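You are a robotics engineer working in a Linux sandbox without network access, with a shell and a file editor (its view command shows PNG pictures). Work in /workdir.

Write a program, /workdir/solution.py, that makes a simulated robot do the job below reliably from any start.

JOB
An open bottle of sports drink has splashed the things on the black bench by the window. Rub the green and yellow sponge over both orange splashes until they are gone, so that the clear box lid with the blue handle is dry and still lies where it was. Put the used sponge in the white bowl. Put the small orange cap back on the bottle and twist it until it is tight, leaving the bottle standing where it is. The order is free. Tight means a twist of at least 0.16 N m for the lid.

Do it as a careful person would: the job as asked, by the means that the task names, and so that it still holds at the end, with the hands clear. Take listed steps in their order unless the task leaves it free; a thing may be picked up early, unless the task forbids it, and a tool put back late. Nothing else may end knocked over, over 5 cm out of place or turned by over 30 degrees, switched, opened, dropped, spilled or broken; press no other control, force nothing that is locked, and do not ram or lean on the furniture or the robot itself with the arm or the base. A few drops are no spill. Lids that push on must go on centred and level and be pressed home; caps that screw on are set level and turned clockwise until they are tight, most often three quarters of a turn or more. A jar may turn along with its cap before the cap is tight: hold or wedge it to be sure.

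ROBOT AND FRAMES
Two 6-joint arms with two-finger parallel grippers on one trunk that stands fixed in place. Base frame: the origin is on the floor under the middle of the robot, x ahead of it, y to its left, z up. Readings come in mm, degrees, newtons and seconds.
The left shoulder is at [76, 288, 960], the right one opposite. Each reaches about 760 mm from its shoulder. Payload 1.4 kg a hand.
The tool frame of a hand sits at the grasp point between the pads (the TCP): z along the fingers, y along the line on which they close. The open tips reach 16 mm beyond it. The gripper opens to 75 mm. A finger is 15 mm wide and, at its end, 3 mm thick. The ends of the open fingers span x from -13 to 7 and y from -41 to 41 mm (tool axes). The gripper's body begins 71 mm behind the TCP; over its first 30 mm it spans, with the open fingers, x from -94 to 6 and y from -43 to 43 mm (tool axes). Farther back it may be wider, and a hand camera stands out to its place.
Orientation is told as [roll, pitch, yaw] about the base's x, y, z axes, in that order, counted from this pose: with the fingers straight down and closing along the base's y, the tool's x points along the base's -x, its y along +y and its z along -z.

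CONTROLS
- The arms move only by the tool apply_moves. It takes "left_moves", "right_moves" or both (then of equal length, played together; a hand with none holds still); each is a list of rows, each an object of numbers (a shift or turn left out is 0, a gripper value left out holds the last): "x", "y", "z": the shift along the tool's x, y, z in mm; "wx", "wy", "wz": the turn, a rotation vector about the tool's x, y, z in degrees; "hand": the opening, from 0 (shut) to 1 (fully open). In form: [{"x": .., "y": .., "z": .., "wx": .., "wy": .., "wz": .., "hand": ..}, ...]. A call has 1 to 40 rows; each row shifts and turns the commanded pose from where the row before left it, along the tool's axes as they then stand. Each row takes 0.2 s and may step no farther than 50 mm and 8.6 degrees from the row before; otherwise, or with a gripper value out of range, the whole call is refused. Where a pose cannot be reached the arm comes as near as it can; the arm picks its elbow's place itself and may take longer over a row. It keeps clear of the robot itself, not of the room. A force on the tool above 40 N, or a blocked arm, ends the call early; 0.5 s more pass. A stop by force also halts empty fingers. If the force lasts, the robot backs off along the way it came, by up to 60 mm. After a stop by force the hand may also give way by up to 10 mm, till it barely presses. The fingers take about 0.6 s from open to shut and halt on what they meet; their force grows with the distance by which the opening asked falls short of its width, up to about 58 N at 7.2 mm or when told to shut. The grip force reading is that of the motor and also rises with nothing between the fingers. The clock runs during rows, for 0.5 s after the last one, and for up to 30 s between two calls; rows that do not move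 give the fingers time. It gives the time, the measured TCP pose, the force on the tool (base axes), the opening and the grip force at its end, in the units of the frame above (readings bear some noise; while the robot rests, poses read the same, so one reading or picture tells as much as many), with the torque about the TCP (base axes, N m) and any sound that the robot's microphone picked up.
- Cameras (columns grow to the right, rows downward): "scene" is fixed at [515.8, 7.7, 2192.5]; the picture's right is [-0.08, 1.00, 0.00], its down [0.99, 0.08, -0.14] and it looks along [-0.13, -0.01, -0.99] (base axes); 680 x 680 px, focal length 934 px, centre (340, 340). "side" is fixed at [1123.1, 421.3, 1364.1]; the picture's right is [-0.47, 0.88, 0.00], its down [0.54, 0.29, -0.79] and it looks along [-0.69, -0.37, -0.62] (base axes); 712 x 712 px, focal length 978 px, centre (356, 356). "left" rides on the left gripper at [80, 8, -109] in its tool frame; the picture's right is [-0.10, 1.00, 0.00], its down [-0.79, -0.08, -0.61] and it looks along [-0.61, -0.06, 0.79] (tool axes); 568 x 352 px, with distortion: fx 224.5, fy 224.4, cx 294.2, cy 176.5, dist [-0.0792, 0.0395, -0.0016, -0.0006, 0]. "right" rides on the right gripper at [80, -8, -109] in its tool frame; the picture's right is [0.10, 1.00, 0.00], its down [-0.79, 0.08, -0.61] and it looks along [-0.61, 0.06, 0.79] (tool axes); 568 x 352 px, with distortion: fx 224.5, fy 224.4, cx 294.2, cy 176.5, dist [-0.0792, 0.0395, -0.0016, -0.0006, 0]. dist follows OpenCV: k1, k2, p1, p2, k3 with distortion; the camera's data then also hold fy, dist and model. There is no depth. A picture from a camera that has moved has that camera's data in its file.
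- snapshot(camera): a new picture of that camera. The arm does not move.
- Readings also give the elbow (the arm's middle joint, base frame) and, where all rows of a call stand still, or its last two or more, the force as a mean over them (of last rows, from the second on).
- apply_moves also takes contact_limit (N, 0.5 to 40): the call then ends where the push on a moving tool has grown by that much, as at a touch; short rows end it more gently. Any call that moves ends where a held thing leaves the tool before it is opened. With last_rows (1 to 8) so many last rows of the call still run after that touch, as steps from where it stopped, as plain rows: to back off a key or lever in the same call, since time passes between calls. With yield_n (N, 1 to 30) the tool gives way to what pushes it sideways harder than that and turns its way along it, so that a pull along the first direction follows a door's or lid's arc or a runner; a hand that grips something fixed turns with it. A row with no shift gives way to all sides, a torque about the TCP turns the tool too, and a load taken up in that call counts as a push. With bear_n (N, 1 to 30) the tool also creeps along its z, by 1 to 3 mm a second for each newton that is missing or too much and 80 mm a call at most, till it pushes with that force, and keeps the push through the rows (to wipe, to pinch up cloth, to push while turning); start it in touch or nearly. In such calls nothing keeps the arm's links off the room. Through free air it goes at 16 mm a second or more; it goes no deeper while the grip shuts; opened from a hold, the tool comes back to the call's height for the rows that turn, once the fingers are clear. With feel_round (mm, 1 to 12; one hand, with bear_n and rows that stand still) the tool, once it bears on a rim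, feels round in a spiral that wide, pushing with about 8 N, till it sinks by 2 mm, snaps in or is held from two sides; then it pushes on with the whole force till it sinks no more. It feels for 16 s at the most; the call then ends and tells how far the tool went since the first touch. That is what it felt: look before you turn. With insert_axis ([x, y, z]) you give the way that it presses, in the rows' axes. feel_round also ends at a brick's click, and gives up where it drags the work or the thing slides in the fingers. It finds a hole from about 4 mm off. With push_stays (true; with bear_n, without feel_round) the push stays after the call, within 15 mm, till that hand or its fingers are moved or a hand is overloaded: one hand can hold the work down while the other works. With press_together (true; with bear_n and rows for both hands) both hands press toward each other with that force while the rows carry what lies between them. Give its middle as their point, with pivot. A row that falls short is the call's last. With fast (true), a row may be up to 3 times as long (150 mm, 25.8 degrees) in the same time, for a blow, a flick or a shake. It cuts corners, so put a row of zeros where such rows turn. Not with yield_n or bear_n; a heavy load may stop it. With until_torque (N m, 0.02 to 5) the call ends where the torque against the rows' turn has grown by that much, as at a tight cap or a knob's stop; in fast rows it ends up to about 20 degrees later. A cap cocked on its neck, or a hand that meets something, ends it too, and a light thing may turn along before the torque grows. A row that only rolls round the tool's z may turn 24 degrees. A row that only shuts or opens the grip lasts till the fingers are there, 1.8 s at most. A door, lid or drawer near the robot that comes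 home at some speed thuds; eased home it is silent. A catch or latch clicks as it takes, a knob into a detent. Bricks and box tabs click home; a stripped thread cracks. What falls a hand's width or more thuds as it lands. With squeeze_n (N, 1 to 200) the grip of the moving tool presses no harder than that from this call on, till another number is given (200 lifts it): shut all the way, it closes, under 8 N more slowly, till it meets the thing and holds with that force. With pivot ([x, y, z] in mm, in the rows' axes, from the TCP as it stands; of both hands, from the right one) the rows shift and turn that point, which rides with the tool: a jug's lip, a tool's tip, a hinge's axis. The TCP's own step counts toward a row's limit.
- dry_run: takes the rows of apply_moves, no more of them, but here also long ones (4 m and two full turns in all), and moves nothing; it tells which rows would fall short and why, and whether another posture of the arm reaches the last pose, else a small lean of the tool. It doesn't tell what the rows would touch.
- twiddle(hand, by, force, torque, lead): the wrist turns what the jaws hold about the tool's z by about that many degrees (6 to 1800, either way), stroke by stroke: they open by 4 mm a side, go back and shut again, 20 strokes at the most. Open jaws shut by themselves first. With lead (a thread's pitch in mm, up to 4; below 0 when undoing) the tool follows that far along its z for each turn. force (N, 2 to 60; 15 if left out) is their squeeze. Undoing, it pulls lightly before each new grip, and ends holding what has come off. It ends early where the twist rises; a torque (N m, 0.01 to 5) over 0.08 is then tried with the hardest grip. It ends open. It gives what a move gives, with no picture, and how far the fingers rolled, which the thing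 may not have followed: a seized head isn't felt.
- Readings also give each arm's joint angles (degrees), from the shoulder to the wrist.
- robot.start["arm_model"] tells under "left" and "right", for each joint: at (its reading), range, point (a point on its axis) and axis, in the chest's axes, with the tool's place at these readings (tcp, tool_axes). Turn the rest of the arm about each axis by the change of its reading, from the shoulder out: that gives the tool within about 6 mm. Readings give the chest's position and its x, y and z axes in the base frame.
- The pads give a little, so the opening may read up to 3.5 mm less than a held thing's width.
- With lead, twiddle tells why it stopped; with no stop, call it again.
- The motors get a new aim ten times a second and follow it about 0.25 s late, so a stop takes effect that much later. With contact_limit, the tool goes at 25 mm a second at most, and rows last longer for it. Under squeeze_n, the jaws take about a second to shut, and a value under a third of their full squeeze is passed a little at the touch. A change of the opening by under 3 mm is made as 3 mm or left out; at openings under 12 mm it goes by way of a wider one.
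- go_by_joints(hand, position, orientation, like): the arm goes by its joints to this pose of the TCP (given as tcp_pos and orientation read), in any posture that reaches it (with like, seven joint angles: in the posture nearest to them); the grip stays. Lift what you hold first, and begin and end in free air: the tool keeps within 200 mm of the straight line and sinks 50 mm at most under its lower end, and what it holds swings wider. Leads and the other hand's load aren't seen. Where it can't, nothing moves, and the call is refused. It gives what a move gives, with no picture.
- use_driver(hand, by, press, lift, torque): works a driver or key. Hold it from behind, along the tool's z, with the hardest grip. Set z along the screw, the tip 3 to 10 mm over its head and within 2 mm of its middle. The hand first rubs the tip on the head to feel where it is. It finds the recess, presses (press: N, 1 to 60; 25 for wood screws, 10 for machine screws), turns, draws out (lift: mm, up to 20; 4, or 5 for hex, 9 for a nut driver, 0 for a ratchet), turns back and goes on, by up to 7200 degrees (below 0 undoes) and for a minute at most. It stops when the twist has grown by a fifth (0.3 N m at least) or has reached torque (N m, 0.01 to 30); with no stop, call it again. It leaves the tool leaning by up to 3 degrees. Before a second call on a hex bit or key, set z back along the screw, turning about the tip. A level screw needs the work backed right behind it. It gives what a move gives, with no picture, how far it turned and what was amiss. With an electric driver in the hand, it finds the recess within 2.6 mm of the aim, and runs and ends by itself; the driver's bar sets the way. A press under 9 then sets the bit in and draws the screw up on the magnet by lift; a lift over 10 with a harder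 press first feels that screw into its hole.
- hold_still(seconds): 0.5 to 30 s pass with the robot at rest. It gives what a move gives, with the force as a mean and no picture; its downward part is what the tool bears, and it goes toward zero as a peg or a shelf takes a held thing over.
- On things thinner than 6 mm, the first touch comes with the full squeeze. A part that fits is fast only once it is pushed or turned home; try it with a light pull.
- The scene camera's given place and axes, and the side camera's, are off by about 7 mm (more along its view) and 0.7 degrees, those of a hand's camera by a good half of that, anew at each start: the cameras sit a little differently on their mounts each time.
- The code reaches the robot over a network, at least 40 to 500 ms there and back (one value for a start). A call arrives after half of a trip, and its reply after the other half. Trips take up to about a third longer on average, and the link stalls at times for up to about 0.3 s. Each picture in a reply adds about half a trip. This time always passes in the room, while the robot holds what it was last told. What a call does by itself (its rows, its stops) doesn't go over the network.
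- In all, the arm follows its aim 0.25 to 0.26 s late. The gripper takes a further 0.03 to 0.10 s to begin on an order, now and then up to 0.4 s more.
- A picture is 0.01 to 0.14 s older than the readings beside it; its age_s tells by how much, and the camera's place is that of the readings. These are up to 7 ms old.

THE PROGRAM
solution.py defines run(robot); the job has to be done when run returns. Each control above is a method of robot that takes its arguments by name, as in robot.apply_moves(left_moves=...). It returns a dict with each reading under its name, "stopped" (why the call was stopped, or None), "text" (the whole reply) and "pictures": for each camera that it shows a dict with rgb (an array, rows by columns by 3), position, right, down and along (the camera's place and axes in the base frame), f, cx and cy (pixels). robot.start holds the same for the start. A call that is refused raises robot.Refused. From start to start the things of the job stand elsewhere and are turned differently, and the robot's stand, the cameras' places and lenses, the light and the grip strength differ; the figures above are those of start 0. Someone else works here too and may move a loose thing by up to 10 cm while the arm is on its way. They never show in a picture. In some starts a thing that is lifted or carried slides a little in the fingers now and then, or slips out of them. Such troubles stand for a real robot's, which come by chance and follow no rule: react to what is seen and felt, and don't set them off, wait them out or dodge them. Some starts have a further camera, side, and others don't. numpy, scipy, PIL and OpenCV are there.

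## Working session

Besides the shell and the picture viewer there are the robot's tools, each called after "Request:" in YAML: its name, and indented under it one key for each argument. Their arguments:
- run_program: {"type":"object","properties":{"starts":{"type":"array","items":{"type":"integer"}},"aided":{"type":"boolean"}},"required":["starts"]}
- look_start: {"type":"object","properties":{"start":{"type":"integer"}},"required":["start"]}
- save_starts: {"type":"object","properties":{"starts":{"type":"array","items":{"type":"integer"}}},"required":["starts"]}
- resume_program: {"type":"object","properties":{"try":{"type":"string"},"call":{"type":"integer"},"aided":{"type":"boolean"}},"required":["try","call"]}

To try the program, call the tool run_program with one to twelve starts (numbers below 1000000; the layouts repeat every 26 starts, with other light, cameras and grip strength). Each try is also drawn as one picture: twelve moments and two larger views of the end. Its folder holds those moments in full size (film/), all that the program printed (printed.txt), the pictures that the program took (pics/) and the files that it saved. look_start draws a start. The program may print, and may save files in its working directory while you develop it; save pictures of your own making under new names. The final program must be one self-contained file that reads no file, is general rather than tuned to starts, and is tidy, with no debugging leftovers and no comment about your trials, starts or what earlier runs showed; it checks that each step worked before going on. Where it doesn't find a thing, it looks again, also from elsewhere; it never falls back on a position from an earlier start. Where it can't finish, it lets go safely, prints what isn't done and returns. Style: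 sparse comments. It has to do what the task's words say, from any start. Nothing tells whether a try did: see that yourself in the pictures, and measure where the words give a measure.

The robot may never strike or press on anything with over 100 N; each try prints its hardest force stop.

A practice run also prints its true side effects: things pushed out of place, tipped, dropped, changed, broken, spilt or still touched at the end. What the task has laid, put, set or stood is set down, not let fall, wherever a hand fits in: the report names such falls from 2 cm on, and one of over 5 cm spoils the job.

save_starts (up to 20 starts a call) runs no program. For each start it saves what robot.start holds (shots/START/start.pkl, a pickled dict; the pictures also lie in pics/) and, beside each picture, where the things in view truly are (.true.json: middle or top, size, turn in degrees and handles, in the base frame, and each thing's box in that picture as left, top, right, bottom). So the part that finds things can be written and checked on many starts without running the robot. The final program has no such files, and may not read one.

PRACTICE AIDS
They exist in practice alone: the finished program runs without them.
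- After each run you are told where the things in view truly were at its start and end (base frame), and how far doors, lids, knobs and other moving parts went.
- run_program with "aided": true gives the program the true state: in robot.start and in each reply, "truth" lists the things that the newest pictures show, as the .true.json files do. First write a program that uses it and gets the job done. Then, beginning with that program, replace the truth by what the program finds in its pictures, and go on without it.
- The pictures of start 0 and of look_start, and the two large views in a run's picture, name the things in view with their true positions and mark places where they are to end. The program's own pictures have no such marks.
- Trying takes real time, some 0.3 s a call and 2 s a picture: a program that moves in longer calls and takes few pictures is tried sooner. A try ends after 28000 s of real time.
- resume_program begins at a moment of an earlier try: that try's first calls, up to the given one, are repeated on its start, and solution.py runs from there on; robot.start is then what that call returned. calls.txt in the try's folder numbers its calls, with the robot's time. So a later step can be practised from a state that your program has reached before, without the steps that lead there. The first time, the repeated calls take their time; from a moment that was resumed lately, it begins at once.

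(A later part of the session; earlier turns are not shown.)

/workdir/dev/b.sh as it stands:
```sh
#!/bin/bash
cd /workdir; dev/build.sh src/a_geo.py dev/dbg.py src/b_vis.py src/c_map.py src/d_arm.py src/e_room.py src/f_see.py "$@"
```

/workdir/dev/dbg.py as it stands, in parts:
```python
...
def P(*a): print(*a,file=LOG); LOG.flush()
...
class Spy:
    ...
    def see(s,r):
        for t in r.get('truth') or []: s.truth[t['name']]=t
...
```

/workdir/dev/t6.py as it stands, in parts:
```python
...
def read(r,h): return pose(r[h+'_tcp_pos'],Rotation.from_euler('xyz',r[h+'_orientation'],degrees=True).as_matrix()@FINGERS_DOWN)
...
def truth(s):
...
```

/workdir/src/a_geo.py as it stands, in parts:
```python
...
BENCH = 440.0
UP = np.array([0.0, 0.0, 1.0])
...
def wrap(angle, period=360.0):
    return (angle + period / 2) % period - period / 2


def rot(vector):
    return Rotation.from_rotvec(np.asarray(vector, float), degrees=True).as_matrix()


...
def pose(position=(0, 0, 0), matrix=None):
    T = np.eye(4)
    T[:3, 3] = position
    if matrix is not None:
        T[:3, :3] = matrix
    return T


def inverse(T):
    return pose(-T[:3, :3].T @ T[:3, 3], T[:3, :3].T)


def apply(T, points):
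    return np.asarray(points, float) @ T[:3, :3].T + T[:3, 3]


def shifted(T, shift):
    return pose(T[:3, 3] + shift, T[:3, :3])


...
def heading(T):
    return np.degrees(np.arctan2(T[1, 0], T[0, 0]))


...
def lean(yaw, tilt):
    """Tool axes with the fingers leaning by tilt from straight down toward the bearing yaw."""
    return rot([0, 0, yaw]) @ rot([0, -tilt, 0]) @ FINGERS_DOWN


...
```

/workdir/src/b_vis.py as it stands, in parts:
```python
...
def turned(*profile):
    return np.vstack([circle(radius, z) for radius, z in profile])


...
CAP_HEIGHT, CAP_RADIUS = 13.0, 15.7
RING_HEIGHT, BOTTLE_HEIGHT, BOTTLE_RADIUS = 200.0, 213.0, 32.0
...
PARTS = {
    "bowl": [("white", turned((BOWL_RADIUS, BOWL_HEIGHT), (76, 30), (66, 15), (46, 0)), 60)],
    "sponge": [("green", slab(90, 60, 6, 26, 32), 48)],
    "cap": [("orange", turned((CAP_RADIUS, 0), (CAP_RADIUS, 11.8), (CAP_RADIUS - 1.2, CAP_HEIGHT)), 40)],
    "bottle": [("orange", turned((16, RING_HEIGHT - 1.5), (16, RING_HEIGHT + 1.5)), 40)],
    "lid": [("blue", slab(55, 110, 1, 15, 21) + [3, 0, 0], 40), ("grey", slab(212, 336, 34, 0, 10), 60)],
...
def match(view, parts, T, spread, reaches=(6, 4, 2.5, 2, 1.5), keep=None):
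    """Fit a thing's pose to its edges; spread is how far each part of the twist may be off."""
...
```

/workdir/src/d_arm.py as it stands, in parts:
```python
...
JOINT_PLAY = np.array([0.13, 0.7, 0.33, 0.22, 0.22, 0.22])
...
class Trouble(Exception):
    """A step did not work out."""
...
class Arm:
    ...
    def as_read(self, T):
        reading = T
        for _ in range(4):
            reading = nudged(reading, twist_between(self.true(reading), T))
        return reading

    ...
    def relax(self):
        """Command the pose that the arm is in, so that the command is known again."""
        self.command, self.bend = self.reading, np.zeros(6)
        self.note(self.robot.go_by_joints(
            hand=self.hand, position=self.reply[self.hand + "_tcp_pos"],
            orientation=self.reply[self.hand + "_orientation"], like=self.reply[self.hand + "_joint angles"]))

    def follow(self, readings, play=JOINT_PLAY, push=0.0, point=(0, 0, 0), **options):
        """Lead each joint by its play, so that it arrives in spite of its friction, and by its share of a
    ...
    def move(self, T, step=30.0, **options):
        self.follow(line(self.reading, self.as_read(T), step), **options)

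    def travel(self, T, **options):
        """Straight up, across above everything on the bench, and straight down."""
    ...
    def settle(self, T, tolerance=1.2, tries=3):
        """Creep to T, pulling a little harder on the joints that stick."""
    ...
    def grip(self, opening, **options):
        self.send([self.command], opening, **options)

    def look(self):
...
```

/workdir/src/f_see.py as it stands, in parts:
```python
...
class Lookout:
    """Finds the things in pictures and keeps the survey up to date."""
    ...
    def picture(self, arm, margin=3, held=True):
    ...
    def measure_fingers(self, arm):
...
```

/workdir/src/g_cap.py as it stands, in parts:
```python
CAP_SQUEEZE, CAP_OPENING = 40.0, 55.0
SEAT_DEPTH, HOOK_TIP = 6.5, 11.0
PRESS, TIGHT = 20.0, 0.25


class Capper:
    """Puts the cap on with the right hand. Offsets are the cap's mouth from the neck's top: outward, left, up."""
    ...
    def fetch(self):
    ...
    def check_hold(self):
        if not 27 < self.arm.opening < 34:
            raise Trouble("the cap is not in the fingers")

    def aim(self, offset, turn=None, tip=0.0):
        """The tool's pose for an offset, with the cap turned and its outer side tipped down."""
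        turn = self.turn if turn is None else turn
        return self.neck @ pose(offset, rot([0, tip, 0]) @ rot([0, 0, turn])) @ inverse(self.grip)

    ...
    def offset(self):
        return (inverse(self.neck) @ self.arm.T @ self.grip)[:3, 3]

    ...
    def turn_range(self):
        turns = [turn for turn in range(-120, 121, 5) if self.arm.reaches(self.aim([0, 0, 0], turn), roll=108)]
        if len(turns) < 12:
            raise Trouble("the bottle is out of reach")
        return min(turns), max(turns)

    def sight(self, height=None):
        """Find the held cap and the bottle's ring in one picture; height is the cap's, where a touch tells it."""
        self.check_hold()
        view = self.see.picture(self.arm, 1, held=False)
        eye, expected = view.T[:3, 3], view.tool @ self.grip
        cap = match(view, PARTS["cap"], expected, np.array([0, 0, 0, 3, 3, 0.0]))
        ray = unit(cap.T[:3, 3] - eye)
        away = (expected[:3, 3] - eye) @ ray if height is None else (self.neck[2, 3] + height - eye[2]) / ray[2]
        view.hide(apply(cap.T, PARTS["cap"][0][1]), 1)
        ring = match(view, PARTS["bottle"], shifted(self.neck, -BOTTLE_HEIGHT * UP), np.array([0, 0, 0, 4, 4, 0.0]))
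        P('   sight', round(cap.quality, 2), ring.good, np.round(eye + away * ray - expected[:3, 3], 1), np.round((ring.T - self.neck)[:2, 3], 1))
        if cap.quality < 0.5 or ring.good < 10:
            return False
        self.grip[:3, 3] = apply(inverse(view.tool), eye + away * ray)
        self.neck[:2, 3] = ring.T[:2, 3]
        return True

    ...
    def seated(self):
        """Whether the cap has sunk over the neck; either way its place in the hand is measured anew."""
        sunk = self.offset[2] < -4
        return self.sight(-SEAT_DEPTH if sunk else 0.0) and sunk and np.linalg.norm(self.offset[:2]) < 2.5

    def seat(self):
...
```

```bash
cd /workdir; grep "   turn\|recentre" runs/018_start0/log.txt; cat runs/018_start0/printed.txt
```

```text
   turn -30 [ 0.5  0.2 -6.4] F [3.5 0.3 5.9] M [ 0.12 -0.01  0.07] [398.0, -245.0, 653.0] [398.0, -245.0] yaws -175.0 -19.0 rel -156.0 tilt 0 0
   turn -60 [ 1.2 -0.5 -6.4] F [2.6 0.  6.1] M [ 0.02 -0.02  0.09] [398.0, -245.0, 652.0] [398.0, -245.0] yaws 155.0 -19.0 rel 174.0 tilt 0 0
   turn -90 [ 1.4 -0.8 -6.6] F [ 3.3 -0.2  6.6] M [ 0.06 -0.05  0.08] [398.0, -244.0, 652.0] [398.0, -244.0] yaws 124.0 -19.0 rel 143.0 tilt 0 0
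   turn -120 [ 2.2 -0.3 -7.1] F [-0.2 -2.2 11.2] M [ 0.05 -0.15  0.07] [399.0, -242.0, 652.0] [398.0, -243.0] yaws 95.0 -21.0 rel 116.0 tilt 1 1
   turn -150 [ 3.  -1.2 -7.6] F [-2.4 -2.2 11.2] M [-0.01 -0.22  0.11] [401.0, -242.0, 652.0] [399.0, -243.0] yaws 64.0 -22.0 rel 86.0 tilt 1 1
   turn -180 [ 2.9 -1.9 -8.4] F [-2.7 -1.7 10.9] M [-0.12 -0.17  0.07] [402.0, -242.0, 651.0] [400.0, -243.0] yaws 33.0 -23.0 rel 56.0 tilt 2 1
recentre 0.358974358974359 [-4.1 -4. ]
   turn open [-0.3  0.6 -7.8] F [-0.3 -0.3 -3.5] M [-0.06 -0.02  0.  ] [397.0, -244.0, 651.0] [397.0, -244.0] yaws 33.0 -23.0 rel 56.0 tilt 0 0
   turn shut [ 0.   1.1 -7.6] F [0.8 0.3 0.2] M [ 0.   -0.02  0.03] [397.0, -244.0, 651.0] [397.0, -244.0] yaws 33.0 -23.0 rel 56.0 tilt 0 0
   turn press [ -4.1  -1.5 -10.3] F [-0.6  0.3 24.8] M [ 0.17 -0.16  0.02] [397.0, -244.0, 651.0] [397.0, -244.0] yaws 33.0 -23.0 rel 56.0 tilt 0 0
   turn press2 [ -3.2  -1.5 -10.2] F [-0.7 -0.4 23.5] M [ 0.2  -0.25 -0.01] [397.0, -244.0, 651.0] [397.0, -244.0] yaws 33.0 -23.0 rel 56.0 tilt 0 0
   turn -6 [ -6.9  -1.1 -11.3] F [ 0.7  0.6 27.3] M [ 0.18 -0.22  0.08] [397.0, -244.0, 651.0] [397.0, -244.0] yaws 27.0 -23.0 rel 50.0 tilt 0 0
   turn -12 [ -7.8  -0.7 -11.8] F [ 0.2  0.  28.3] M [ 0.17 -0.4   0.09] [397.0, -244.0, 651.0] [397.0, -244.0] yaws 22.0 -24.0 rel 46.0 tilt 0 0
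   turn -18 [ -8.6  -0.2 -11.3] F [ 0.4 -0.7 27.9] M [ 0.12 -0.41  0.08] [397.0, -244.0, 651.0] [397.0, -244.0] yaws 15.0 -24.0 rel 39.0 tilt 0 0
   turn -24 [ -9.3  -0.3 -11.5] F [ 0.5  0.9 28. ] M [ 0.22 -0.38  0.04] [397.0, -244.0, 651.0] [397.0, -244.0] yaws 10.0 -24.0 rel 34.0 tilt 0 0
   turn -30 [-10.7   1.  -12.6] F [ 0.2  0.1 27.5] M [ 0.16 -0.55  0.11] [397.0, -244.0, 651.0] [397.0, -244.0] yaws 4.0 -24.0 rel 28.0 tilt 0 0
   turn -36 [-11.3   1.1 -13. ] F [ 0.6 -1.3 29.4] M [ 0.18 -0.52  0.14] [397.0, -244.0, 651.0] [397.0, -244.0] yaws -2.0 -24.0 rel 22.0 tilt 0 0
   turn -42 [-12.8   1.5 -14.3] F [ 1.1 -0.6 28.8] M [ 0.1  -0.58  0.12] [398.0, -244.0, 651.0] [397.0, -244.0] yaws -8.0 -24.0 rel 16.0 tilt 0 0
   turn -48 [-13.4   1.7 -14.9] F [-1.  -1.4 30.3] M [ 0.05 -0.71  0.11] [398.0, -244.0, 650.0] [397.0, -244.0] yaws -14.0 -24.0 rel 10.0 tilt 0 0
   turn -54 [-13.9   2.8 -15. ] F [-0.1 -1.5 30.3] M [ 0.13 -0.51  0.12] [397.0, -244.0, 650.0] [397.0, -244.0] yaws -20.0 -24.0 rel 4.0 tilt 0 0
   turn -60 [-14.    2.8 -15.1] F [-0.6 -0.1 30.7] M [-0.04 -0.76  0.12] [398.0, -244.0, 650.0] [397.0, -244.0] yaws -26.0 -24.0 rel -2.0 tilt 0 0
   turn -66 [-14.1   3.2 -15.3] F [-1.7 -1.5 30.1] M [ 0.01 -0.67  0.1 ] [398.0, -244.0, 650.0] [397.0, -244.0] yaws -32.0 -24.0 rel -8.0 tilt 0 0
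   turn -72 [-14.2   3.9 -15.1] F [-0.1  0.  32.1] M [-0.02 -0.72  0.16] [398.0, -244.0, 650.0] [397.0, -244.0] yaws -38.0 -24.0 rel -14.0 tilt 0 0
   turn -78 [-14.1   3.5 -15.2] F [-2.1 -0.4 32.3] M [ 0.04 -0.74  0.21] [398.0, -244.0, 650.0] [397.0, -244.0] yaws -43.0 -24.0 rel -19.0 tilt 0 0
   turn -84 [-14.    4.6 -15.2] F [-1.4 -1.  30.5] M [ 0.03 -0.7   0.24] [398.0, -244.0, 650.0] [397.0, -244.0] yaws -49.0 -24.0 rel -25.0 tilt 0 0
   turn -90 [-13.7   4.2 -15.3] F [-2.7 -1.2 29.5] M [-0.14 -0.64  0.29] [398.0, -244.0, 650.0] [397.0, -244.0] yaws -54.0 -25.0 rel -29.0 tilt 0 0
   turn -96 [-13.4   4.9 -15.7] F [-0.1  0.3 30.5] M [-0.2  -0.53  0.34] [398.0, -243.0, 650.0] [398.0, -243.0] yaws -60.0 -27.0 rel -33.0 tilt 0 0
   turn -102 [-12.5   5.6 -15.5] F [-1.4 -0.9 30.5] M [-0.2  -0.51  0.36] [398.0, -243.0, 650.0] [398.0, -243.0] yaws -65.0 -29.0 rel -36.0 tilt 0 0
   turn -108 [-11.1   6.3 -15.6] F [-1.9 -1.  31.1] M [-0.26 -0.55  0.31] [399.0, -243.0, 650.0] [399.0, -243.0] yaws -71.0 -34.0 rel -37.0 tilt 0 0
recentre 0.425 [1.  1.9]
   turn open [-0.8 -0.1 -9.8] F [ 0.3 -0.3 -2. ] M [ 0.03 -0.01  0.02] [399.0, -242.0, 650.0] [399.0, -242.0] yaws -72.0 -36.0 rel -36.0 tilt 0 0
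   turn shut [-0.4 -0.3 -9.7] F [1.3 0.3 1.2] M [-0.03  0.01  0.  ] [400.0, -243.0, 650.0] [399.0, -243.0] yaws -72.0 -36.0 rel -36.0 tilt 0 0
   turn press [ -4.6  -0.8 -11.4] F [ 1.7  0.2 13.8] M [ 0.01 -0.12 -0.04] [399.0, -243.0, 650.0] [399.0, -242.0] yaws -72.0 -36.0 rel -36.0 tilt 0 0
   turn press2 [ -4.5  -0.4 -11.3] F [ 1.4 -0.8 12.1] M [ 0.06 -0.16 -0.01] [399.0, -242.0, 650.0] [399.0, -242.0] yaws -72.0 -36.0 rel -36.0 tilt 0 0
   turn -6 [ -5.9  -0.1 -12. ] F [ 0.2 -0.6 17.8] M [ 0.1  -0.34  0.22] [399.0, -242.0, 650.0] [399.0, -242.0] yaws -77.0 -40.0 rel -37.0 tilt 0 0
   turn -12 [ -5.1   0.4 -11.8] F [ 1.1 -0.6 16.6] M [ 0.   -0.28  0.25] [399.0, -242.0, 650.0] [399.0, -242.0] yaws -82.0 -46.0 rel -36.0 tilt 0 0
recentre 0.525 [2.1 0. ]
   turn open [ -2.5   0.5 -10.5] F [0.3 0.7 2.1] M [-0.04  0.03 -0.03] [399.0, -242.0, 650.0] [399.0, -242.0] yaws -83.0 -46.0 rel -37.0 tilt 0 0
   turn shut [ -4.5  -0.3 -11.3] F [-1.6 -1.   1.6] M [0.07 0.01 0.  ] [399.0, -241.0, 650.0] [399.0, -241.0] yaws -83.0 -46.0 rel -37.0 tilt 0 0
   turn press [-15.7  -3.  -17.9] F [-0.1  0.3 28.3] M [ 0.15 -0.51 -0.02] [399.0, -242.0, 650.0] [399.0, -242.0] yaws -83.0 -46.0 rel -37.0 tilt 0 0
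   turn press2 [-14.6  -1.8 -17.6] F [ 0.9 -0.9 28.6] M [ 0.14 -0.63  0.03] [400.0, -242.0, 650.0] [399.0, -242.0] yaws -83.0 -46.0 rel -37.0 tilt 0 0
   turn -6 [-16.1  -1.8 -17.9] F [ 1.7 -1.5 29.8] M [ 0.17 -0.49  0.34] [399.0, -241.0, 650.0] [399.0, -241.0] yaws -85.0 -49.0 rel -36.0 tilt 0 0
   turn -12 [-16.4  -0.6 -18. ] F [ 0.6 -1.2 31.5] M [ 0.14 -0.6   0.28] [399.0, -241.0, 650.0] [399.0, -241.0] yaws -91.0 -54.0 rel -37.0 tilt 0 0
   turn -18 [-17.    0.9 -18.4] F [-1.  -1.4 30.8] M [ 0.   -0.78  0.31] [398.0, -240.0, 650.0] [398.0, -240.0] yaws -96.0 -60.0 rel -36.0 tilt 0 0
```

View /workdir/runs/018_start0/film.png

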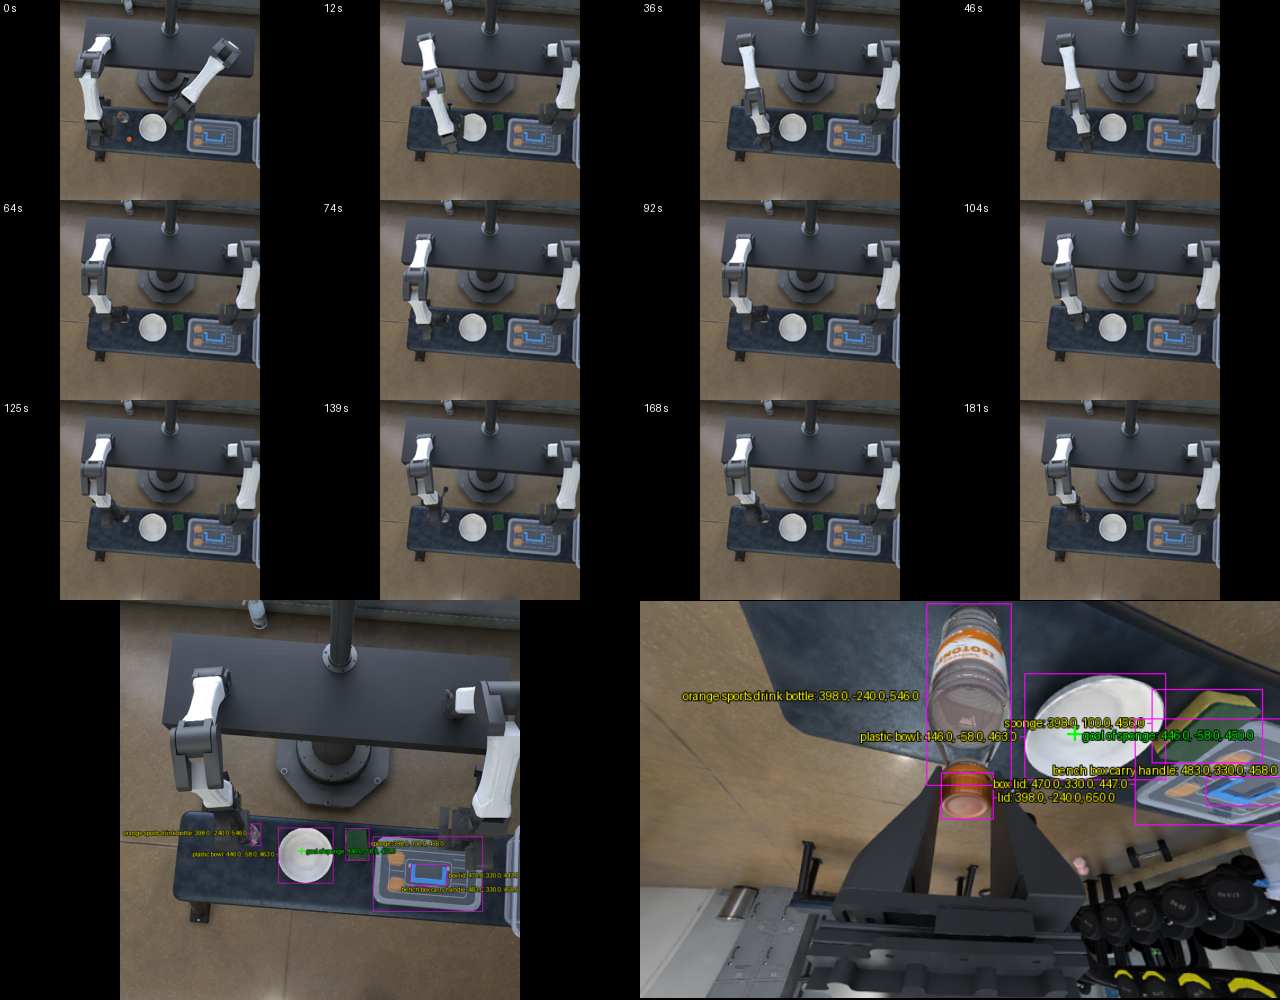

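```bash
cd /workdir; ls runs/018_start0 runs/018_start0/film runs/018_start0/pics; grep "^#" runs/018_start0/log.txt | sed -n '57,200p' | cut -c1-200 | head -70
```

```text
runs/018_start0:
calls.txt
film
film.png
log.txt
pics
printed.txt
rec.pkl
solution.py

runs/018_start0/film:
00_0s.png
01_12s.png
02_36s.png
03_46s.png
04_64s.png
05_74s.png
06_92s.png
07_104s.png
08_125s.png
09_139s.png
10_168s.png
11_181s.png

runs/018_start0/pics:
071_right.json
071_right.png
087_right.json
087_right.png
120_right.json
120_right.png
133_right.json
133_right.png
#57 go_by_joints r 0 {'hand': 'right', 'position': [395.8, -253.1, 664.5], 'orientation': [1.6, -22.3, 92.5], 'like': [4.1, 49.9, 0.0, 115.0, 16.1, 67.7, -88.9]} t91 [396.6 -253.4 665.2] [1.5 -22.4 92
#58  r 4  t92 [395.6 -253.2 664.3] [1.6 -22.1 92.5] F [-0.4 0 9.4] M [0.06 0.11 0.02] op 30.7 35.0  (398,-245,653,-145,0) (398,-245,547,-19,0) 
#59  r 6  t94 [391.8 -252.3 664.1] [2.6 -21.5 62.9] F [3.5 0.3 5.9] M [0.12 -0.01 0.07] op 30.7 34.8  (398,-245,653,-175,0) (398,-245,547,-19,0) 
#60  r 6  t96 [388.8 -249.1 663.5] [3.3 -20.6 32.9] F [2.6 0 6.1] M [0.02 -0.02 0.09] op 30.7 34.8  (398,-245,652,155,0) (398,-245,546,-19,0) 
#61  r 6  t98 [387.4 -244 662.8] [3.6 -19.1 2.7] F [3.3 -0.2 6.6] M [0.06 -0.05 0.08] op 30.7 34.8  (398,-244,652,124,0) (398,-244,547,-19,0) 
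#62  r 6  t100 [389 -237.9 662.2] [2.8 -17.7 -26.9] F [-0.2 -2.2 11.2] M [0.05 -0.15 0.07] op 30.7 34.9  (399,-242,652,95,1) (398,-243,547,-21,1) 
#63  r 6  t102 [393 -234.5 661.8] [1.7 -17 -57.4] F [-2.4 -2.2 11.2] M [-0.01 -0.22 0.11] op 30.7 35.4  (401,-242,652,64,1) (399,-243,547,-22,1) 
#64  r 6  t104 [397.3 -233.7 661.3] [0.1 -17.3 -87.3] F [-2.7 -1.7 10.9] M [-0.12 -0.17 0.07] op 30.7 35.3  (402,-242,651,33,2) (400,-243,547,-23,1) 
#65  r 4  t105 [398.6 -233.8 662.1] [0.2 -17.5 -87.4] F [-1.6 -1.5 1.4] M [-0.06 -0.08 0.01] op 30.7 35.6  (402,-242,652,33,1) (399,-243,547,-23,1) 
#66  r 1  t106 [397.1 -234 662.2] [-0.2 -17.5 -87.3] F [-1.4 -1 1.3] M [-0.1 -0.04 -0.01] op 45.8 0.0  (397,-244,651,33,0) (397,-244,546,-23,0) 
#67  r 28  t112 [395.8 -255.8 663] [1.6 -22 77.5] F [0.3 0.1 0.1] M [-0.11 0.02 -0.07] op 45.8 0.0  (397,-244,651,33,0) (397,-244,546,-23,0) 
#68 snap right
#69  r 5  t114 [391.3 -260.1 662.5] [2 -21.9 77.2] F [1.4 1.1 -1.4] M [-0.01 0.04 -0.03] op 45.8 0.0  (397,-244,651,33,0) (397,-244,546,-23,0) 
#70  r 2  t115 [390 -260.2 662.3] [1.9 -22 77.2] F [2.1 -0.1 -1.9] M [-0.04 0.04 -0.01] op 45.8 0.1  (397,-244,651,33,0) (397,-244,546,-23,0) 
#71  r 2  t116 [391.9 -258.9 662.8] [1.6 -22.2 77.7] F [-0.3 -0.3 -3.5] M [-0.06 -0.02 0] op 45.8 0.0  (397,-244,651,33,0) (397,-244,546,-23,0) 
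#72  r 1 {'squeeze_n': 40} t118 [392.1 -258.4 663] [1.5 -22.3 77.8] F [0.8 0.3 0.2] M [0 -0.02 0.03] op 29.9 34.2  (397,-244,651,33,0) (397,-244,547,-23,0) 
#73  r 6  t120 [388.4 -261.3 660.2] [1.9 -21.6 77.5] F [-0.6 0.3 24.8] M [0.17 -0.16 0.02] op 29.9 34.5  (397,-244,651,33,0) (397,-244,546,-23,0) 
#74  r 3  t121 [389.3 -261.2 660.3] [1.9 -21.6 77.6] F [-0.7 -0.4 23.5] M [0.2 -0.25 -0.01] op 29.9 34.0  (397,-244,651,33,0) (397,-244,546,-23,0) 
#75  r 2  t122 [384.7 -261.1 659] [2.5 -21.5 71.8] F [0.7 0.6 27.3] M [0.18 -0.22 0.08] op 29.9 34.2  (397,-244,651,27,0) (397,-244,546,-23,0) 
#76  r 2  t124 [383 -260.6 658.5] [3.2 -21.4 66] F [0.2 0 28.3] M [0.17 -0.4 0.09] op 29.9 34.1  (397,-244,651,22,0) (397,-244,546,-24,0) 
#77  r 2  t125 [381.2 -259.7 658.9] [3.6 -21.2 59.6] F [0.4 -0.7 27.9] M [0.12 -0.41 0.08] op 29.9 34.3  (397,-244,651,15,0) (397,-244,546,-24,0) 
#78  r 2  t126 [379.6 -259.3 658.5] [3.8 -21 53.7] F [0.5 0.9 28] M [0.22 -0.38 0.04] op 29.9 34.0  (397,-244,651,10,0) (397,-244,546,-24,0) 
#79  r 2  t127 [377.3 -257.6 657.4] [4.4 -20.4 47.5] F [0.2 0.1 27.5] M [0.16 -0.55 0.11] op 29.9 34.1  (397,-244,651,4,0) (397,-244,546,-24,0) 
#80  r 2  t128 [376.1 -256.7 656.9] [4.6 -19.7 41.6] F [0.6 -1.3 29.4] M [0.18 -0.52 0.14] op 29.9 34.3  (397,-244,651,-2,0) (397,-244,546,-24,0) 
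#81  r 2  t129 [373.9 -255.7 655.5] [4.8 -19.1 35.7] F [1.1 -0.6 28.8] M [0.1 -0.58 0.12] op 29.9 34.3  (398,-244,651,-8,0) (397,-244,546,-24,0) 
#82  r 2  t130 [372.8 -254.8 654.9] [5.2 -18.5 29.7] F [-1 -1.4 30.3] M [0.05 -0.71 0.11] op 29.9 34.4  (398,-244,650,-14,0) (397,-244,546,-24,0) 
#83  r 2  t131 [371.5 -252.7 654.6] [4.9 -18.3 23.6] F [-0.1 -1.5 30.3] M [0.13 -0.51 0.12] op 29.9 34.3  (397,-244,650,-20,0) (397,-244,546,-24,0) 
#84  r 2  t132 [371.3 -251.8 654.6] [5 -17.5 18.2] F [-0.6 -0.1 30.7] M [-0.04 -0.76 0.12] op 29.9 34.1  (398,-244,650,-26,0) (397,-244,547,-24,0) 
#85  r 2  t133 [370.7 -250.2 654.3] [4.8 -17.1 11.9] F [-1.7 -1.5 30.1] M [0.01 -0.67 0.1] op 29.9 34.8  (398,-244,650,-32,0) (397,-244,546,-24,0) 
#86  r 2  t134 [370.4 -248.5 654.5] [4.6 -16.6 6.3] F [-0.1 0 32.1] M [-0.02 -0.72 0.16] op 30.2 34.9  (398,-244,650,-38,0) (397,-244,546,-24,0) 
#87  r 2  t135 [370.5 -247.9 654.4] [4.4 -16.3 0.8] F [-2.1 -0.4 32.3] M [0.04 -0.74 0.21] op 30.2 34.9  (398,-244,650,-43,0) (397,-244,546,-24,0) 
#88  r 2  t136 [370.3 -245.7 654.2] [4 -16.2 -4.6] F [-1.4 -1 30.5] M [0.03 -0.7 0.24] op 29.9 35.0  (398,-244,650,-49,0) (397,-244,546,-24,0) 
#89  r 2  t137 [370.7 -244.9 654.1] [3.5 -16 -10.1] F [-2.7 -1.2 29.5] M [-0.14 -0.64 0.29] op 29.9 35.1  (398,-244,650,-54,0) (397,-244,546,-25,0) 
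#90  r 2  t138 [371.1 -243.1 653.7] [3.1 -15.6 -15.7] F [-0.1 0.3 30.5] M [-0.2 -0.53 0.34] op 29.9 35.0  (398,-243,650,-60,0) (398,-243,546,-27,0) 
#91  r 2  t140 [372.2 -241.3 654] [2.9 -15.3 -21.4] F [-1.4 -0.9 30.5] M [-0.2 -0.51 0.36] op 29.9 34.9  (398,-243,650,-65,0) (398,-243,546,-29,0) 
#92  r 2  t141 [373.7 -239.5 653.8] [2.7 -15.4 -27.3] F [-1.9 -1 31.1] M [-0.26 -0.55 0.31] op 29.9 34.6  (399,-243,650,-71,0) (399,-243,546,-34,0) 
#93  r 4  t142 [385.1 -237.2 660] [3.8 -16.9 -29] F [-0.2 0.7 4.5] M [0.05 -0.04 0.11] op 29.9 34.9  (400,-243,650,-72,0) (400,-242,547,-36,0) 
#94  r 1  t143 [385 -240.5 658.7] [3.2 -17.5 -29.5] F [-1.1 0.8 2] M [0.08 0.05 0.05] op 46.1 0.0  (399,-242,650,-72,0) (399,-242,546,-36,0) 
#95  r 28  t149 [384.3 -250 659.8] [2.8 -20.2 27.6] F [-2.7 0.6 3.2] M [-0.02 -0.05 -0.04] op 46.1 0.0  (399,-242,650,-72,0) (399,-242,546,-36,0) 
#96 snap right
#97  r 2  t151 [384.7 -248.4 659.4] [2.8 -20.2 27.7] F [-2.6 -0.7 1.7] M [-0.02 -0.04 -0.03] op 46.1 0.1  (399,-242,650,-72,0) (399,-242,546,-36,0) 
#98  r 2  t152 [385.3 -248.8 659.7] [2.9 -20.1 27.3] F [0.3 -0.3 -2] M [0.03 -0.01 0.02] op 46.1 0.1  (399,-242,650,-72,0) (399,-242,546,-36,0) 
#99  r 1 {'squeeze_n': 40} t153 [385.7 -249 659.8] [2.9 -20.3 27.3] F [1.3 0.3 1.2] M [-0.03 0.01 0] op 30.4 34.9  (400,-243,650,-72,0) (399,-243,547,-36,0) 
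#100  r 6  t155 [381.6 -249.9 658.1] [2.8 -19.5 27.2] F [1.7 0.2 13.8] M [0.01 -0.12 -0.04] op 30.4 34.8  (399,-243,650,-72,0) (399,-242,547,-36,0) 
#101  r 3  t157 [381.7 -249.5 658.2] [2.9 -19.5 27.1] F [1.4 -0.8 12.1] M [0.06 -0.16 -0.01] op 30.4 35.2  (399,-242,650,-72,0) (399,-242,547,-36,0) 
#102  r 2  t158 [379.9 -248.6 657.4] [2.9 -19.1 22.4] F [0.2 -0.6 17.8] M [0.1 -0.34 0.22] op 30.4 34.4  (399,-242,650,-77,0) (399,-242,546,-40,0) 
#103  r 2  t159 [380.3 -247 657.5] [2.9 -18.9 16.9] F [1.1 -0.6 16.6] M [0 -0.28 0.25] op 30.4 34.8  (399,-242,650,-82,0) (399,-242,546,-46,0) 
#104  r 4  t160 [384.3 -245.1 659.5] [2.9 -19.9 16.2] F [-0.4 -0.7 0.6] M [0.05 -0.09 0.12] op 30.4 34.9  (399,-242,650,-83,0) (399,-242,546,-46,0) 
#105  r 1  t161 [383.9 -245.6 659.5] [3 -19.7 15.8] F [-1.7 0 1.1] M [0.09 -0.11 0.06] op 46.4 0.0  (399,-242,650,-83,0) (399,-242,546,-46,0) 
#106  r 28  t168 [382.3 -247.2 659.1] [2.7 -19.9 27.4] F [-2.3 0.4 1.6] M [0.03 -0.03 -0.06] op 46.4 0.1  (399,-242,650,-83,0) (399,-242,546,-46,0) 
#107 snap right
#108  r 5  t169 [384.5 -247 659.5] [2.7 -20 27.4] F [-2.7 0.5 2] M [-0.04 0 -0.11] op 46.4 0.1  (399,-242,650,-83,0) (399,-242,546,-46,0) 
#109  r 2  t170 [385.1 -247.2 659.9] [2.9 -20.1 27.5] F [-3.5 1.6 3.4] M [-0.04 -0.07 -0.11] op 46.4 0.1  (399,-242,650,-83,0) (399,-242,546,-46,0) 
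#110  r 2  t172 [387.1 -246.3 659.9] [2.8 -20.4 27.8] F [-0.2 0.7 -1] M [0.01 0 0.01] op 46.4 0.0  (399,-242,650,-83,0) (399,-242,546,-46,0) 
#111  r 2  t172 [384.2 -247.5 659] [2.9 -20.1 27.6] F [0.3 0.7 2.1] M [-0.04 0.03 -0.03] op 46.4 0.2  (399,-242,650,-83,0) (399,-242,546,-46,0) 
#112  r 1 {'squeeze_n': 40} t174 [382.3 -248.5 658.1] [2.7 -19.8 27.7] F [-1.6 -1 1.6] M [0.07 0.01 0] op 29.6 34.2  (399,-241,650,-83,0) (399,-241,547,-46,0) 
#113  r 6  t176 [371.8 -252.6 651.6] [3 -17.7 27.4] F [-0.1 0.3 28.3] M [0.15 -0.51 -0.02] op 29.6 32.9  (399,-242,650,-83,0) (399,-242,546,-46,0) 
#114  r 3  t178 [372.8 -251.3 651.9] [3.1 -17.8 27.5] F [0.9 -0.9 28.6] M [0.14 -0.63 0.03] op 29.6 34.0  (400,-242,650,-83,0) (399,-242,546,-46,0) 
#115  r 2  t179 [370.9 -250.9 651.4] [3.2 -17.8 23.6] F [1.7 -1.5 29.8] M [0.17 -0.49 0.34] op 29.6 32.9  (399,-241,650,-85,0) (399,-241,546,-49,0) 
#116  r 2  t180 [370.1 -249 651.3] [3.6 -17.5 17.6] F [0.6 -1.2 31.5] M [0.14 -0.6 0.28] op 29.6 32.9  (399,-241,650,-91,0) (399,-241,546,-54,0) 
#117  r 2  t181 [369.1 -246.5 651] [3.6 -16.9 11.6] F [-1 -1.4 30.8] M [0 -0.78 0.31] op 29.6 33.0  (398,-240,650,-96,0) (398,-240,546,-60,0) 
```

```bash
cd /workdir; python - <<'E'
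s=open('src/g_cap.py').read()
s=s.replace("PRESS, TIGHT = 20.0, 0.25\n","PRESS, TIGHT = 30.0, 0.16\nCAPPED = [(\"orange\", turned((16, RING_HEIGHT - 1.5), (CAP_RADIUS, 216), (CAP_RADIUS - 1.2, 217.2)), 48)]\n")
s=s.replace('''        ring = match(view, PARTS["bottle"], shifted(self.neck, -BOTTLE_HEIGHT * UP), np.array([0, 0, 0, 4, 4, 0.0]))
''','''        guesses = [self.neck[:3, 3], eye + away * ray]
        ring = max((match(view, PARTS["bottle"], pose([x, y, BENCH]), np.array([0, 0, 0, 4, 4, 0.0]))
                    for x, y, _ in guesses), key=lambda sight: sight.good)
''')
s=s.replace('''        return self.sight(-SEAT_DEPTH if sunk else 0.0) and sunk and np.linalg.norm(self.offset[:2]) < 2.5
''','''        seen = self.sight(-SEAT_DEPTH if sunk else 0.0)
        return sunk and (not seen or np.linalg.norm(self.offset[:2]) < 3)
''')
s+='''
    def spin(self, T, angles, push):
        """Turn clockwise about the cap's axis from T, bearing down on the cap."""
        centre = apply(T, self.grip[:3, 3])
        T = shifted(T, (self.arm.T[2, 3] - T[2, 3]) * UP)
        poses = [pose(centre, rot([0, 0, -angle])) @ pose(-centre) @ T for angle in angles]
        self.arm.follow([self.arm.as_read(T) for T in poses], 0 * JOINT_PLAY, push, self.grip[:3, 3])
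        self.log(angles[-1], push)

    def stroke(self, length, torques):
        """One turn of the wrist, which adds to the torques felt; the push keeps the bottle from turning along."""
        free, angle, tight = self.arm.T, 0, False
        self.spin(free, [0] * 6, PRESS)
        while angle < length and not tight:
            self.spin(free, [angle + 4, angle + 8], PRESS)
            angle += 8
            torques.append(self.arm.torque[2])
            rise = np.array(torques[-3:]) - np.median(torques)
            tight = len(torques) > 6 and rise.min() > 0.1 and rise.max() > TIGHT
        self.spin(free, [angle] * 4, 10)
        self.spin(self.arm.T, [0] * 3, 0)
        self.arm.grip(46)
        return tight

    def regrip(self):
        height, turn = self.offset[2], heading(inverse(self.neck) @ self.arm.T @ self.grip)
        turns = np.linspace(turn, self.turn, int(abs(turn - self.turn) / 6) + 2)
        self.arm.follow([self.arm.as_read(self.aim([0, 0, height], turn)) for turn in turns])
        view = self.see.picture(self.arm, 1, held=False)
        neck = match(view, CAPPED, pose([*self.neck[:2, 3], BENCH]), np.array([0, 0, 0, 4, 4, 0.0]), (10, 6, 4, 2.5, 2, 1.5))
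        P('recentre', round(neck.quality, 2), np.round((neck.T - self.neck)[:2, 3], 1), height)
        if neck.quality > 0.5:
            self.neck[:2, 3] = neck.T[:2, 3]
        self.arm.settle(self.aim([0, 0, height]), 1.5)
        self.log('open', 0)
        self.arm.grip(20, squeeze_n=CAP_SQUEEZE)
        self.log('shut', 0)
        self.check_hold()

    def screw(self):
        length, torques = self.turn - max(self.turn_range()[0] + 10, -80), []
        self.arm.relax()
        while not self.stroke(length, torques):
            if len(torques) > 50:
                raise Trouble("the cap does not come tight")
            self.regrip()
        P('TORQUES', np.round(torques, 2).tolist())
'''
open('src/g_cap.py','w').write(s)
E
cat > dev/e14.py <<'E'
def survey_arm(L,hand):
    a=L.arms[hand]; m=np.array([1,1 if hand=='right' else -1,1]); s=m[1]
    a.travel(pose(np.array([430,-250,830])*m,lean(0,25)))
    for o in (75,30):
        a.grip(o); L.measure_fingers(a)
    a.grip(75)
    for p,y,t in [([400,-150,800],0,-20),([400,-150,800],70,0),([400,-150,800],-50,0),([420,-230,770],0,10)]:
        a.travel(pose(np.array(p)*m,lean(y*s,t))); P(L.look(a))
def report(L,robot):
    N=dict(bowl='plastic bowl',sponge='sponge',bottle='orange sports drink bottle',cap='lid',lid='box lid')
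    P('places',{n:np.round(p.T[:3,3],1).tolist() for n,p in L.survey.places.items()})
    P('truth',{n:robot.t(N[n]) for n in N})

def run(robot):
    robot=Spy(robot); L=Lookout(robot); a=L.arms['right']; l=L.arms['left']; robot.arms=[a,l]
    l.travel(pose([330,330,850],lean(0,0)))
    survey_arm(L,'right'); report(L,robot)
    C=Capper(L); C.fetch(); robot.watch=['lid','orange sports drink bottle']; C.seat()
    P('STATE',robot.n)
    def log(*tag):
        c,b=robot.truth['lid'],robot.truth['orange sports drink bottle']
        P('   turn',*tag,np.round(C.offset,1),'F',a.force,'M',a.torque[2],c['centre'],b['centre'][:2],'yaw',b['yaw'],'rel',wrap(c['yaw']-b['yaw']),'tilt',c['tilt'],b['tilt'])
    C.log=log; log('seated')
    C.screw()
    a.move(shifted(a.T,40*UP),step=8); log('end'); a.look()
E
dev/b.sh src/g_cap.py dev/e14.py; cat dev/build.sh
```

```text
1017 solution.py
#!/bin/bash
cd /workdir; cat "$@" > solution.py; python -m py_compile solution.py && wc -l solution.py
```

Request:
run_program:
  starts: [16,3,20,9]
  aided: true

```text
start 16: the program ran to its end; ended at 145 s after 97 calls; force stops 0; side effects: none; picture: runs/019_start16/film.png
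truly, at the start (base frame, mm): sponge middle [395.0, 55.0, 456.0]; plastic bowl middle [435.0, -116.0, 463.0], turned 12.0 degrees; orange sports drink bottle middle [437.0, -364.0, 546.0], turned -129.0 degrees; lid middle [530.0, -250.0, 447.0], turned 90.0 degrees
truly, at the end (base frame, mm): sponge middle [395.0, 55.0, 456.0]; plastic bowl middle [435.0, -116.0, 463.0], turned 12.0 degrees; orange sports drink bottle middle [435.0, -364.0, 546.0], turned -132.0 degrees; lid middle [435.0, -364.0, 650.0], turned -106.0 degrees; bench box carry handle middle [483.0, 280.0, 458.0], turned to -0.0 degrees (shut 0.0, open 92.0); box lid middle [470.0, 280.0, 447.0], turned 90.0 degrees
truly, parts that move: bench box carry handle turns from 0 (shut) to 92 (open) degrees: -0 at the start, -0 to -0 on the way, -0 at the end

start 3: the program crashed; ended at 141 s after 94 calls; force stops 0; side effects: none; picture: runs/019_start3/film.png
truly, at the start (base frame, mm): sponge middle [448.0, 71.0, 456.0]; plastic bowl middle [451.0, -83.0, 463.0], turned 1.0 degrees; orange sports drink bottle middle [503.0, -317.0, 546.0], turned -159.0 degrees; lid middle [580.0, -200.0, 447.0], turned 90.0 degrees
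truly, at the end (base frame, mm): sponge middle [448.0, 71.0, 456.0]; plastic bowl middle [451.0, -83.0, 463.0], turned 1.0 degrees; orange sports drink bottle middle [504.0, -317.0, 546.0], turned -160.0 degrees; lid middle [504.0, -317.0, 653.0], turned 102.0 degrees; bench box carry handle middle [533.0, 330.0, 458.0], turned to -0.0 degrees (shut 0.0, open 92.0); box lid middle [520.0, 330.0, 447.0], turned 90.0 degrees
truly, parts that move: bench box carry handle turns from 0 (shut) to 92 (open) degrees: -0 at the start, -0 to -0 on the way, -0 at the end; bench box right latch turns from 0 (shut) to 150 (open) degrees: 148 at the start, 148 to 148 on the way, 148 at the end
Traceback (most recent call last):
  File "solution.py", line 1016, in run
    C.screw()
    ~~~~~~~^^
  File "solution.py", line 988, in screw
    while not self.stroke(length, torques):
              ~~~~~~~~~~~^^^^^^^^^^^^^^^^^
  File "solution.py", line 960, in stroke
    self.spin(free, [angle + 4, angle + 8], PRESS)
    ~~~~~~~~~^^^^^^^^^^^^^^^^^^^^^^^^^^^^^^^^^^^^^
  File "solution.py", line 952, in spin
    self.arm.follow([self.arm.as_read(T) for T in poses], 0 * JOINT_PLAY, push, self.grip[:3, 3])
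    ~~~~~~~~~~~~~~~^^^^^^^^^^^^^^^^^^^^^^^^^^^^^^^^^^^^^^^^^^^^^^^^^^^^^^^^^^^^^^^^^^^^^^^^^^^^^^
  File "solution.py", line 598, in follow
    self.send(commands[k:k + 40], **options)
    ~~~~~~~~~^^^^^^^^^^^^^^^^^^^^^^^^^^^^^^^
  File "solution.py", line 575, in send
    raise Trouble(stopped)
<run_path>.Trouble: stopped in row 2 (right hand): the held thing left the tool; the commanded pose is now the measured one

start 20: the program crashed; ended at 176 s after 110 calls; force stops 0; side effects: sports drink/cap is still touched; picture: runs/019_start20/film.png
truly, at the start (base frame, mm): sponge middle [488.0, 95.0, 456.0]; plastic bowl middle [519.0, -69.0, 463.0], turned -177.0 degrees; orange sports drink bottle middle [493.0, -288.0, 546.0], turned -12.0 degrees
truly, at the end (base frame, mm): sponge middle [488.0, 95.0, 456.0]; plastic bowl middle [519.0, -69.0, 463.0], turned -177.0 degrees; orange sports drink bottle middle [509.0, -290.0, 547.0], turned -96.0 degrees; lid middle [508.0, -290.0, 650.0], turned -171.0 degrees; bench box carry handle middle [533.0, 330.0, 458.0], turned to -0.0 degrees (shut 0.0, open 92.0); box lid middle [520.0, 330.0, 447.0], turned 90.0 degrees
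truly, parts that move: bench box carry handle turns from 0 (shut) to 92 (open) degrees: -0 at the start, -0 to -0 on the way, -0 at the end; bench box right latch turns from 0 (shut) to 150 (open) degrees: 148 at the start, 148 to 148 on the way, 148 at the end
Traceback (most recent call last):
  File "solution.py", line 1016, in run
    C.screw()
    ~~~~~~~^^
  File "solution.py", line 991, in screw
    self.regrip()
    ~~~~~~~~~~~^^
  File "solution.py", line 983, in regrip
    self.check_hold()
    ~~~~~~~~~~~~~~~^^
  File "solution.py", line 842, in check_hold
    raise Trouble("the cap is not in the fingers")
<run_path>.Trouble: the cap is not in the fingers

start 9: the program ran to its end; ended at 134 s after 96 calls; force stops 0; side effects: none; picture: runs/019_start9/film.png
truly, at the start (base frame, mm): sponge middle [439.0, 28.0, 456.0]; plastic bowl middle [452.0, -124.0, 463.0], turned 172.0 degrees; orange sports drink bottle middle [406.0, -277.0, 546.0], turned -30.0 degrees; lid middle [480.0, -250.0, 447.0], turned 90.0 degrees
truly, at the end (base frame, mm): sponge middle [439.0, 28.0, 456.0]; plastic bowl middle [452.0, -124.0, 463.0], turned 172.0 degrees; orange sports drink bottle middle [402.0, -278.0, 546.0], turned -32.0 degrees; lid middle [402.0, -278.0, 650.0], turned -53.0 degrees; bench box carry handle middle [433.0, 280.0, 458.0], turned to -0.0 degrees (shut 0.0, open 92.0); box lid middle [420.0, 280.0, 447.0], turned 90.0 degrees; storage box middle [420.0, 600.0, 520.0], turned 180.0 degrees
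truly, parts that move: bench box carry handle turns from 0 (shut) to 92 (open) degrees: -0 at the start, -0 to -0 on the way, -0 at the end; bench box right latch turns from 0 (shut) to 150 (open) degrees: 148 at the start, 148 to 148 on the way, 148 at the end
```

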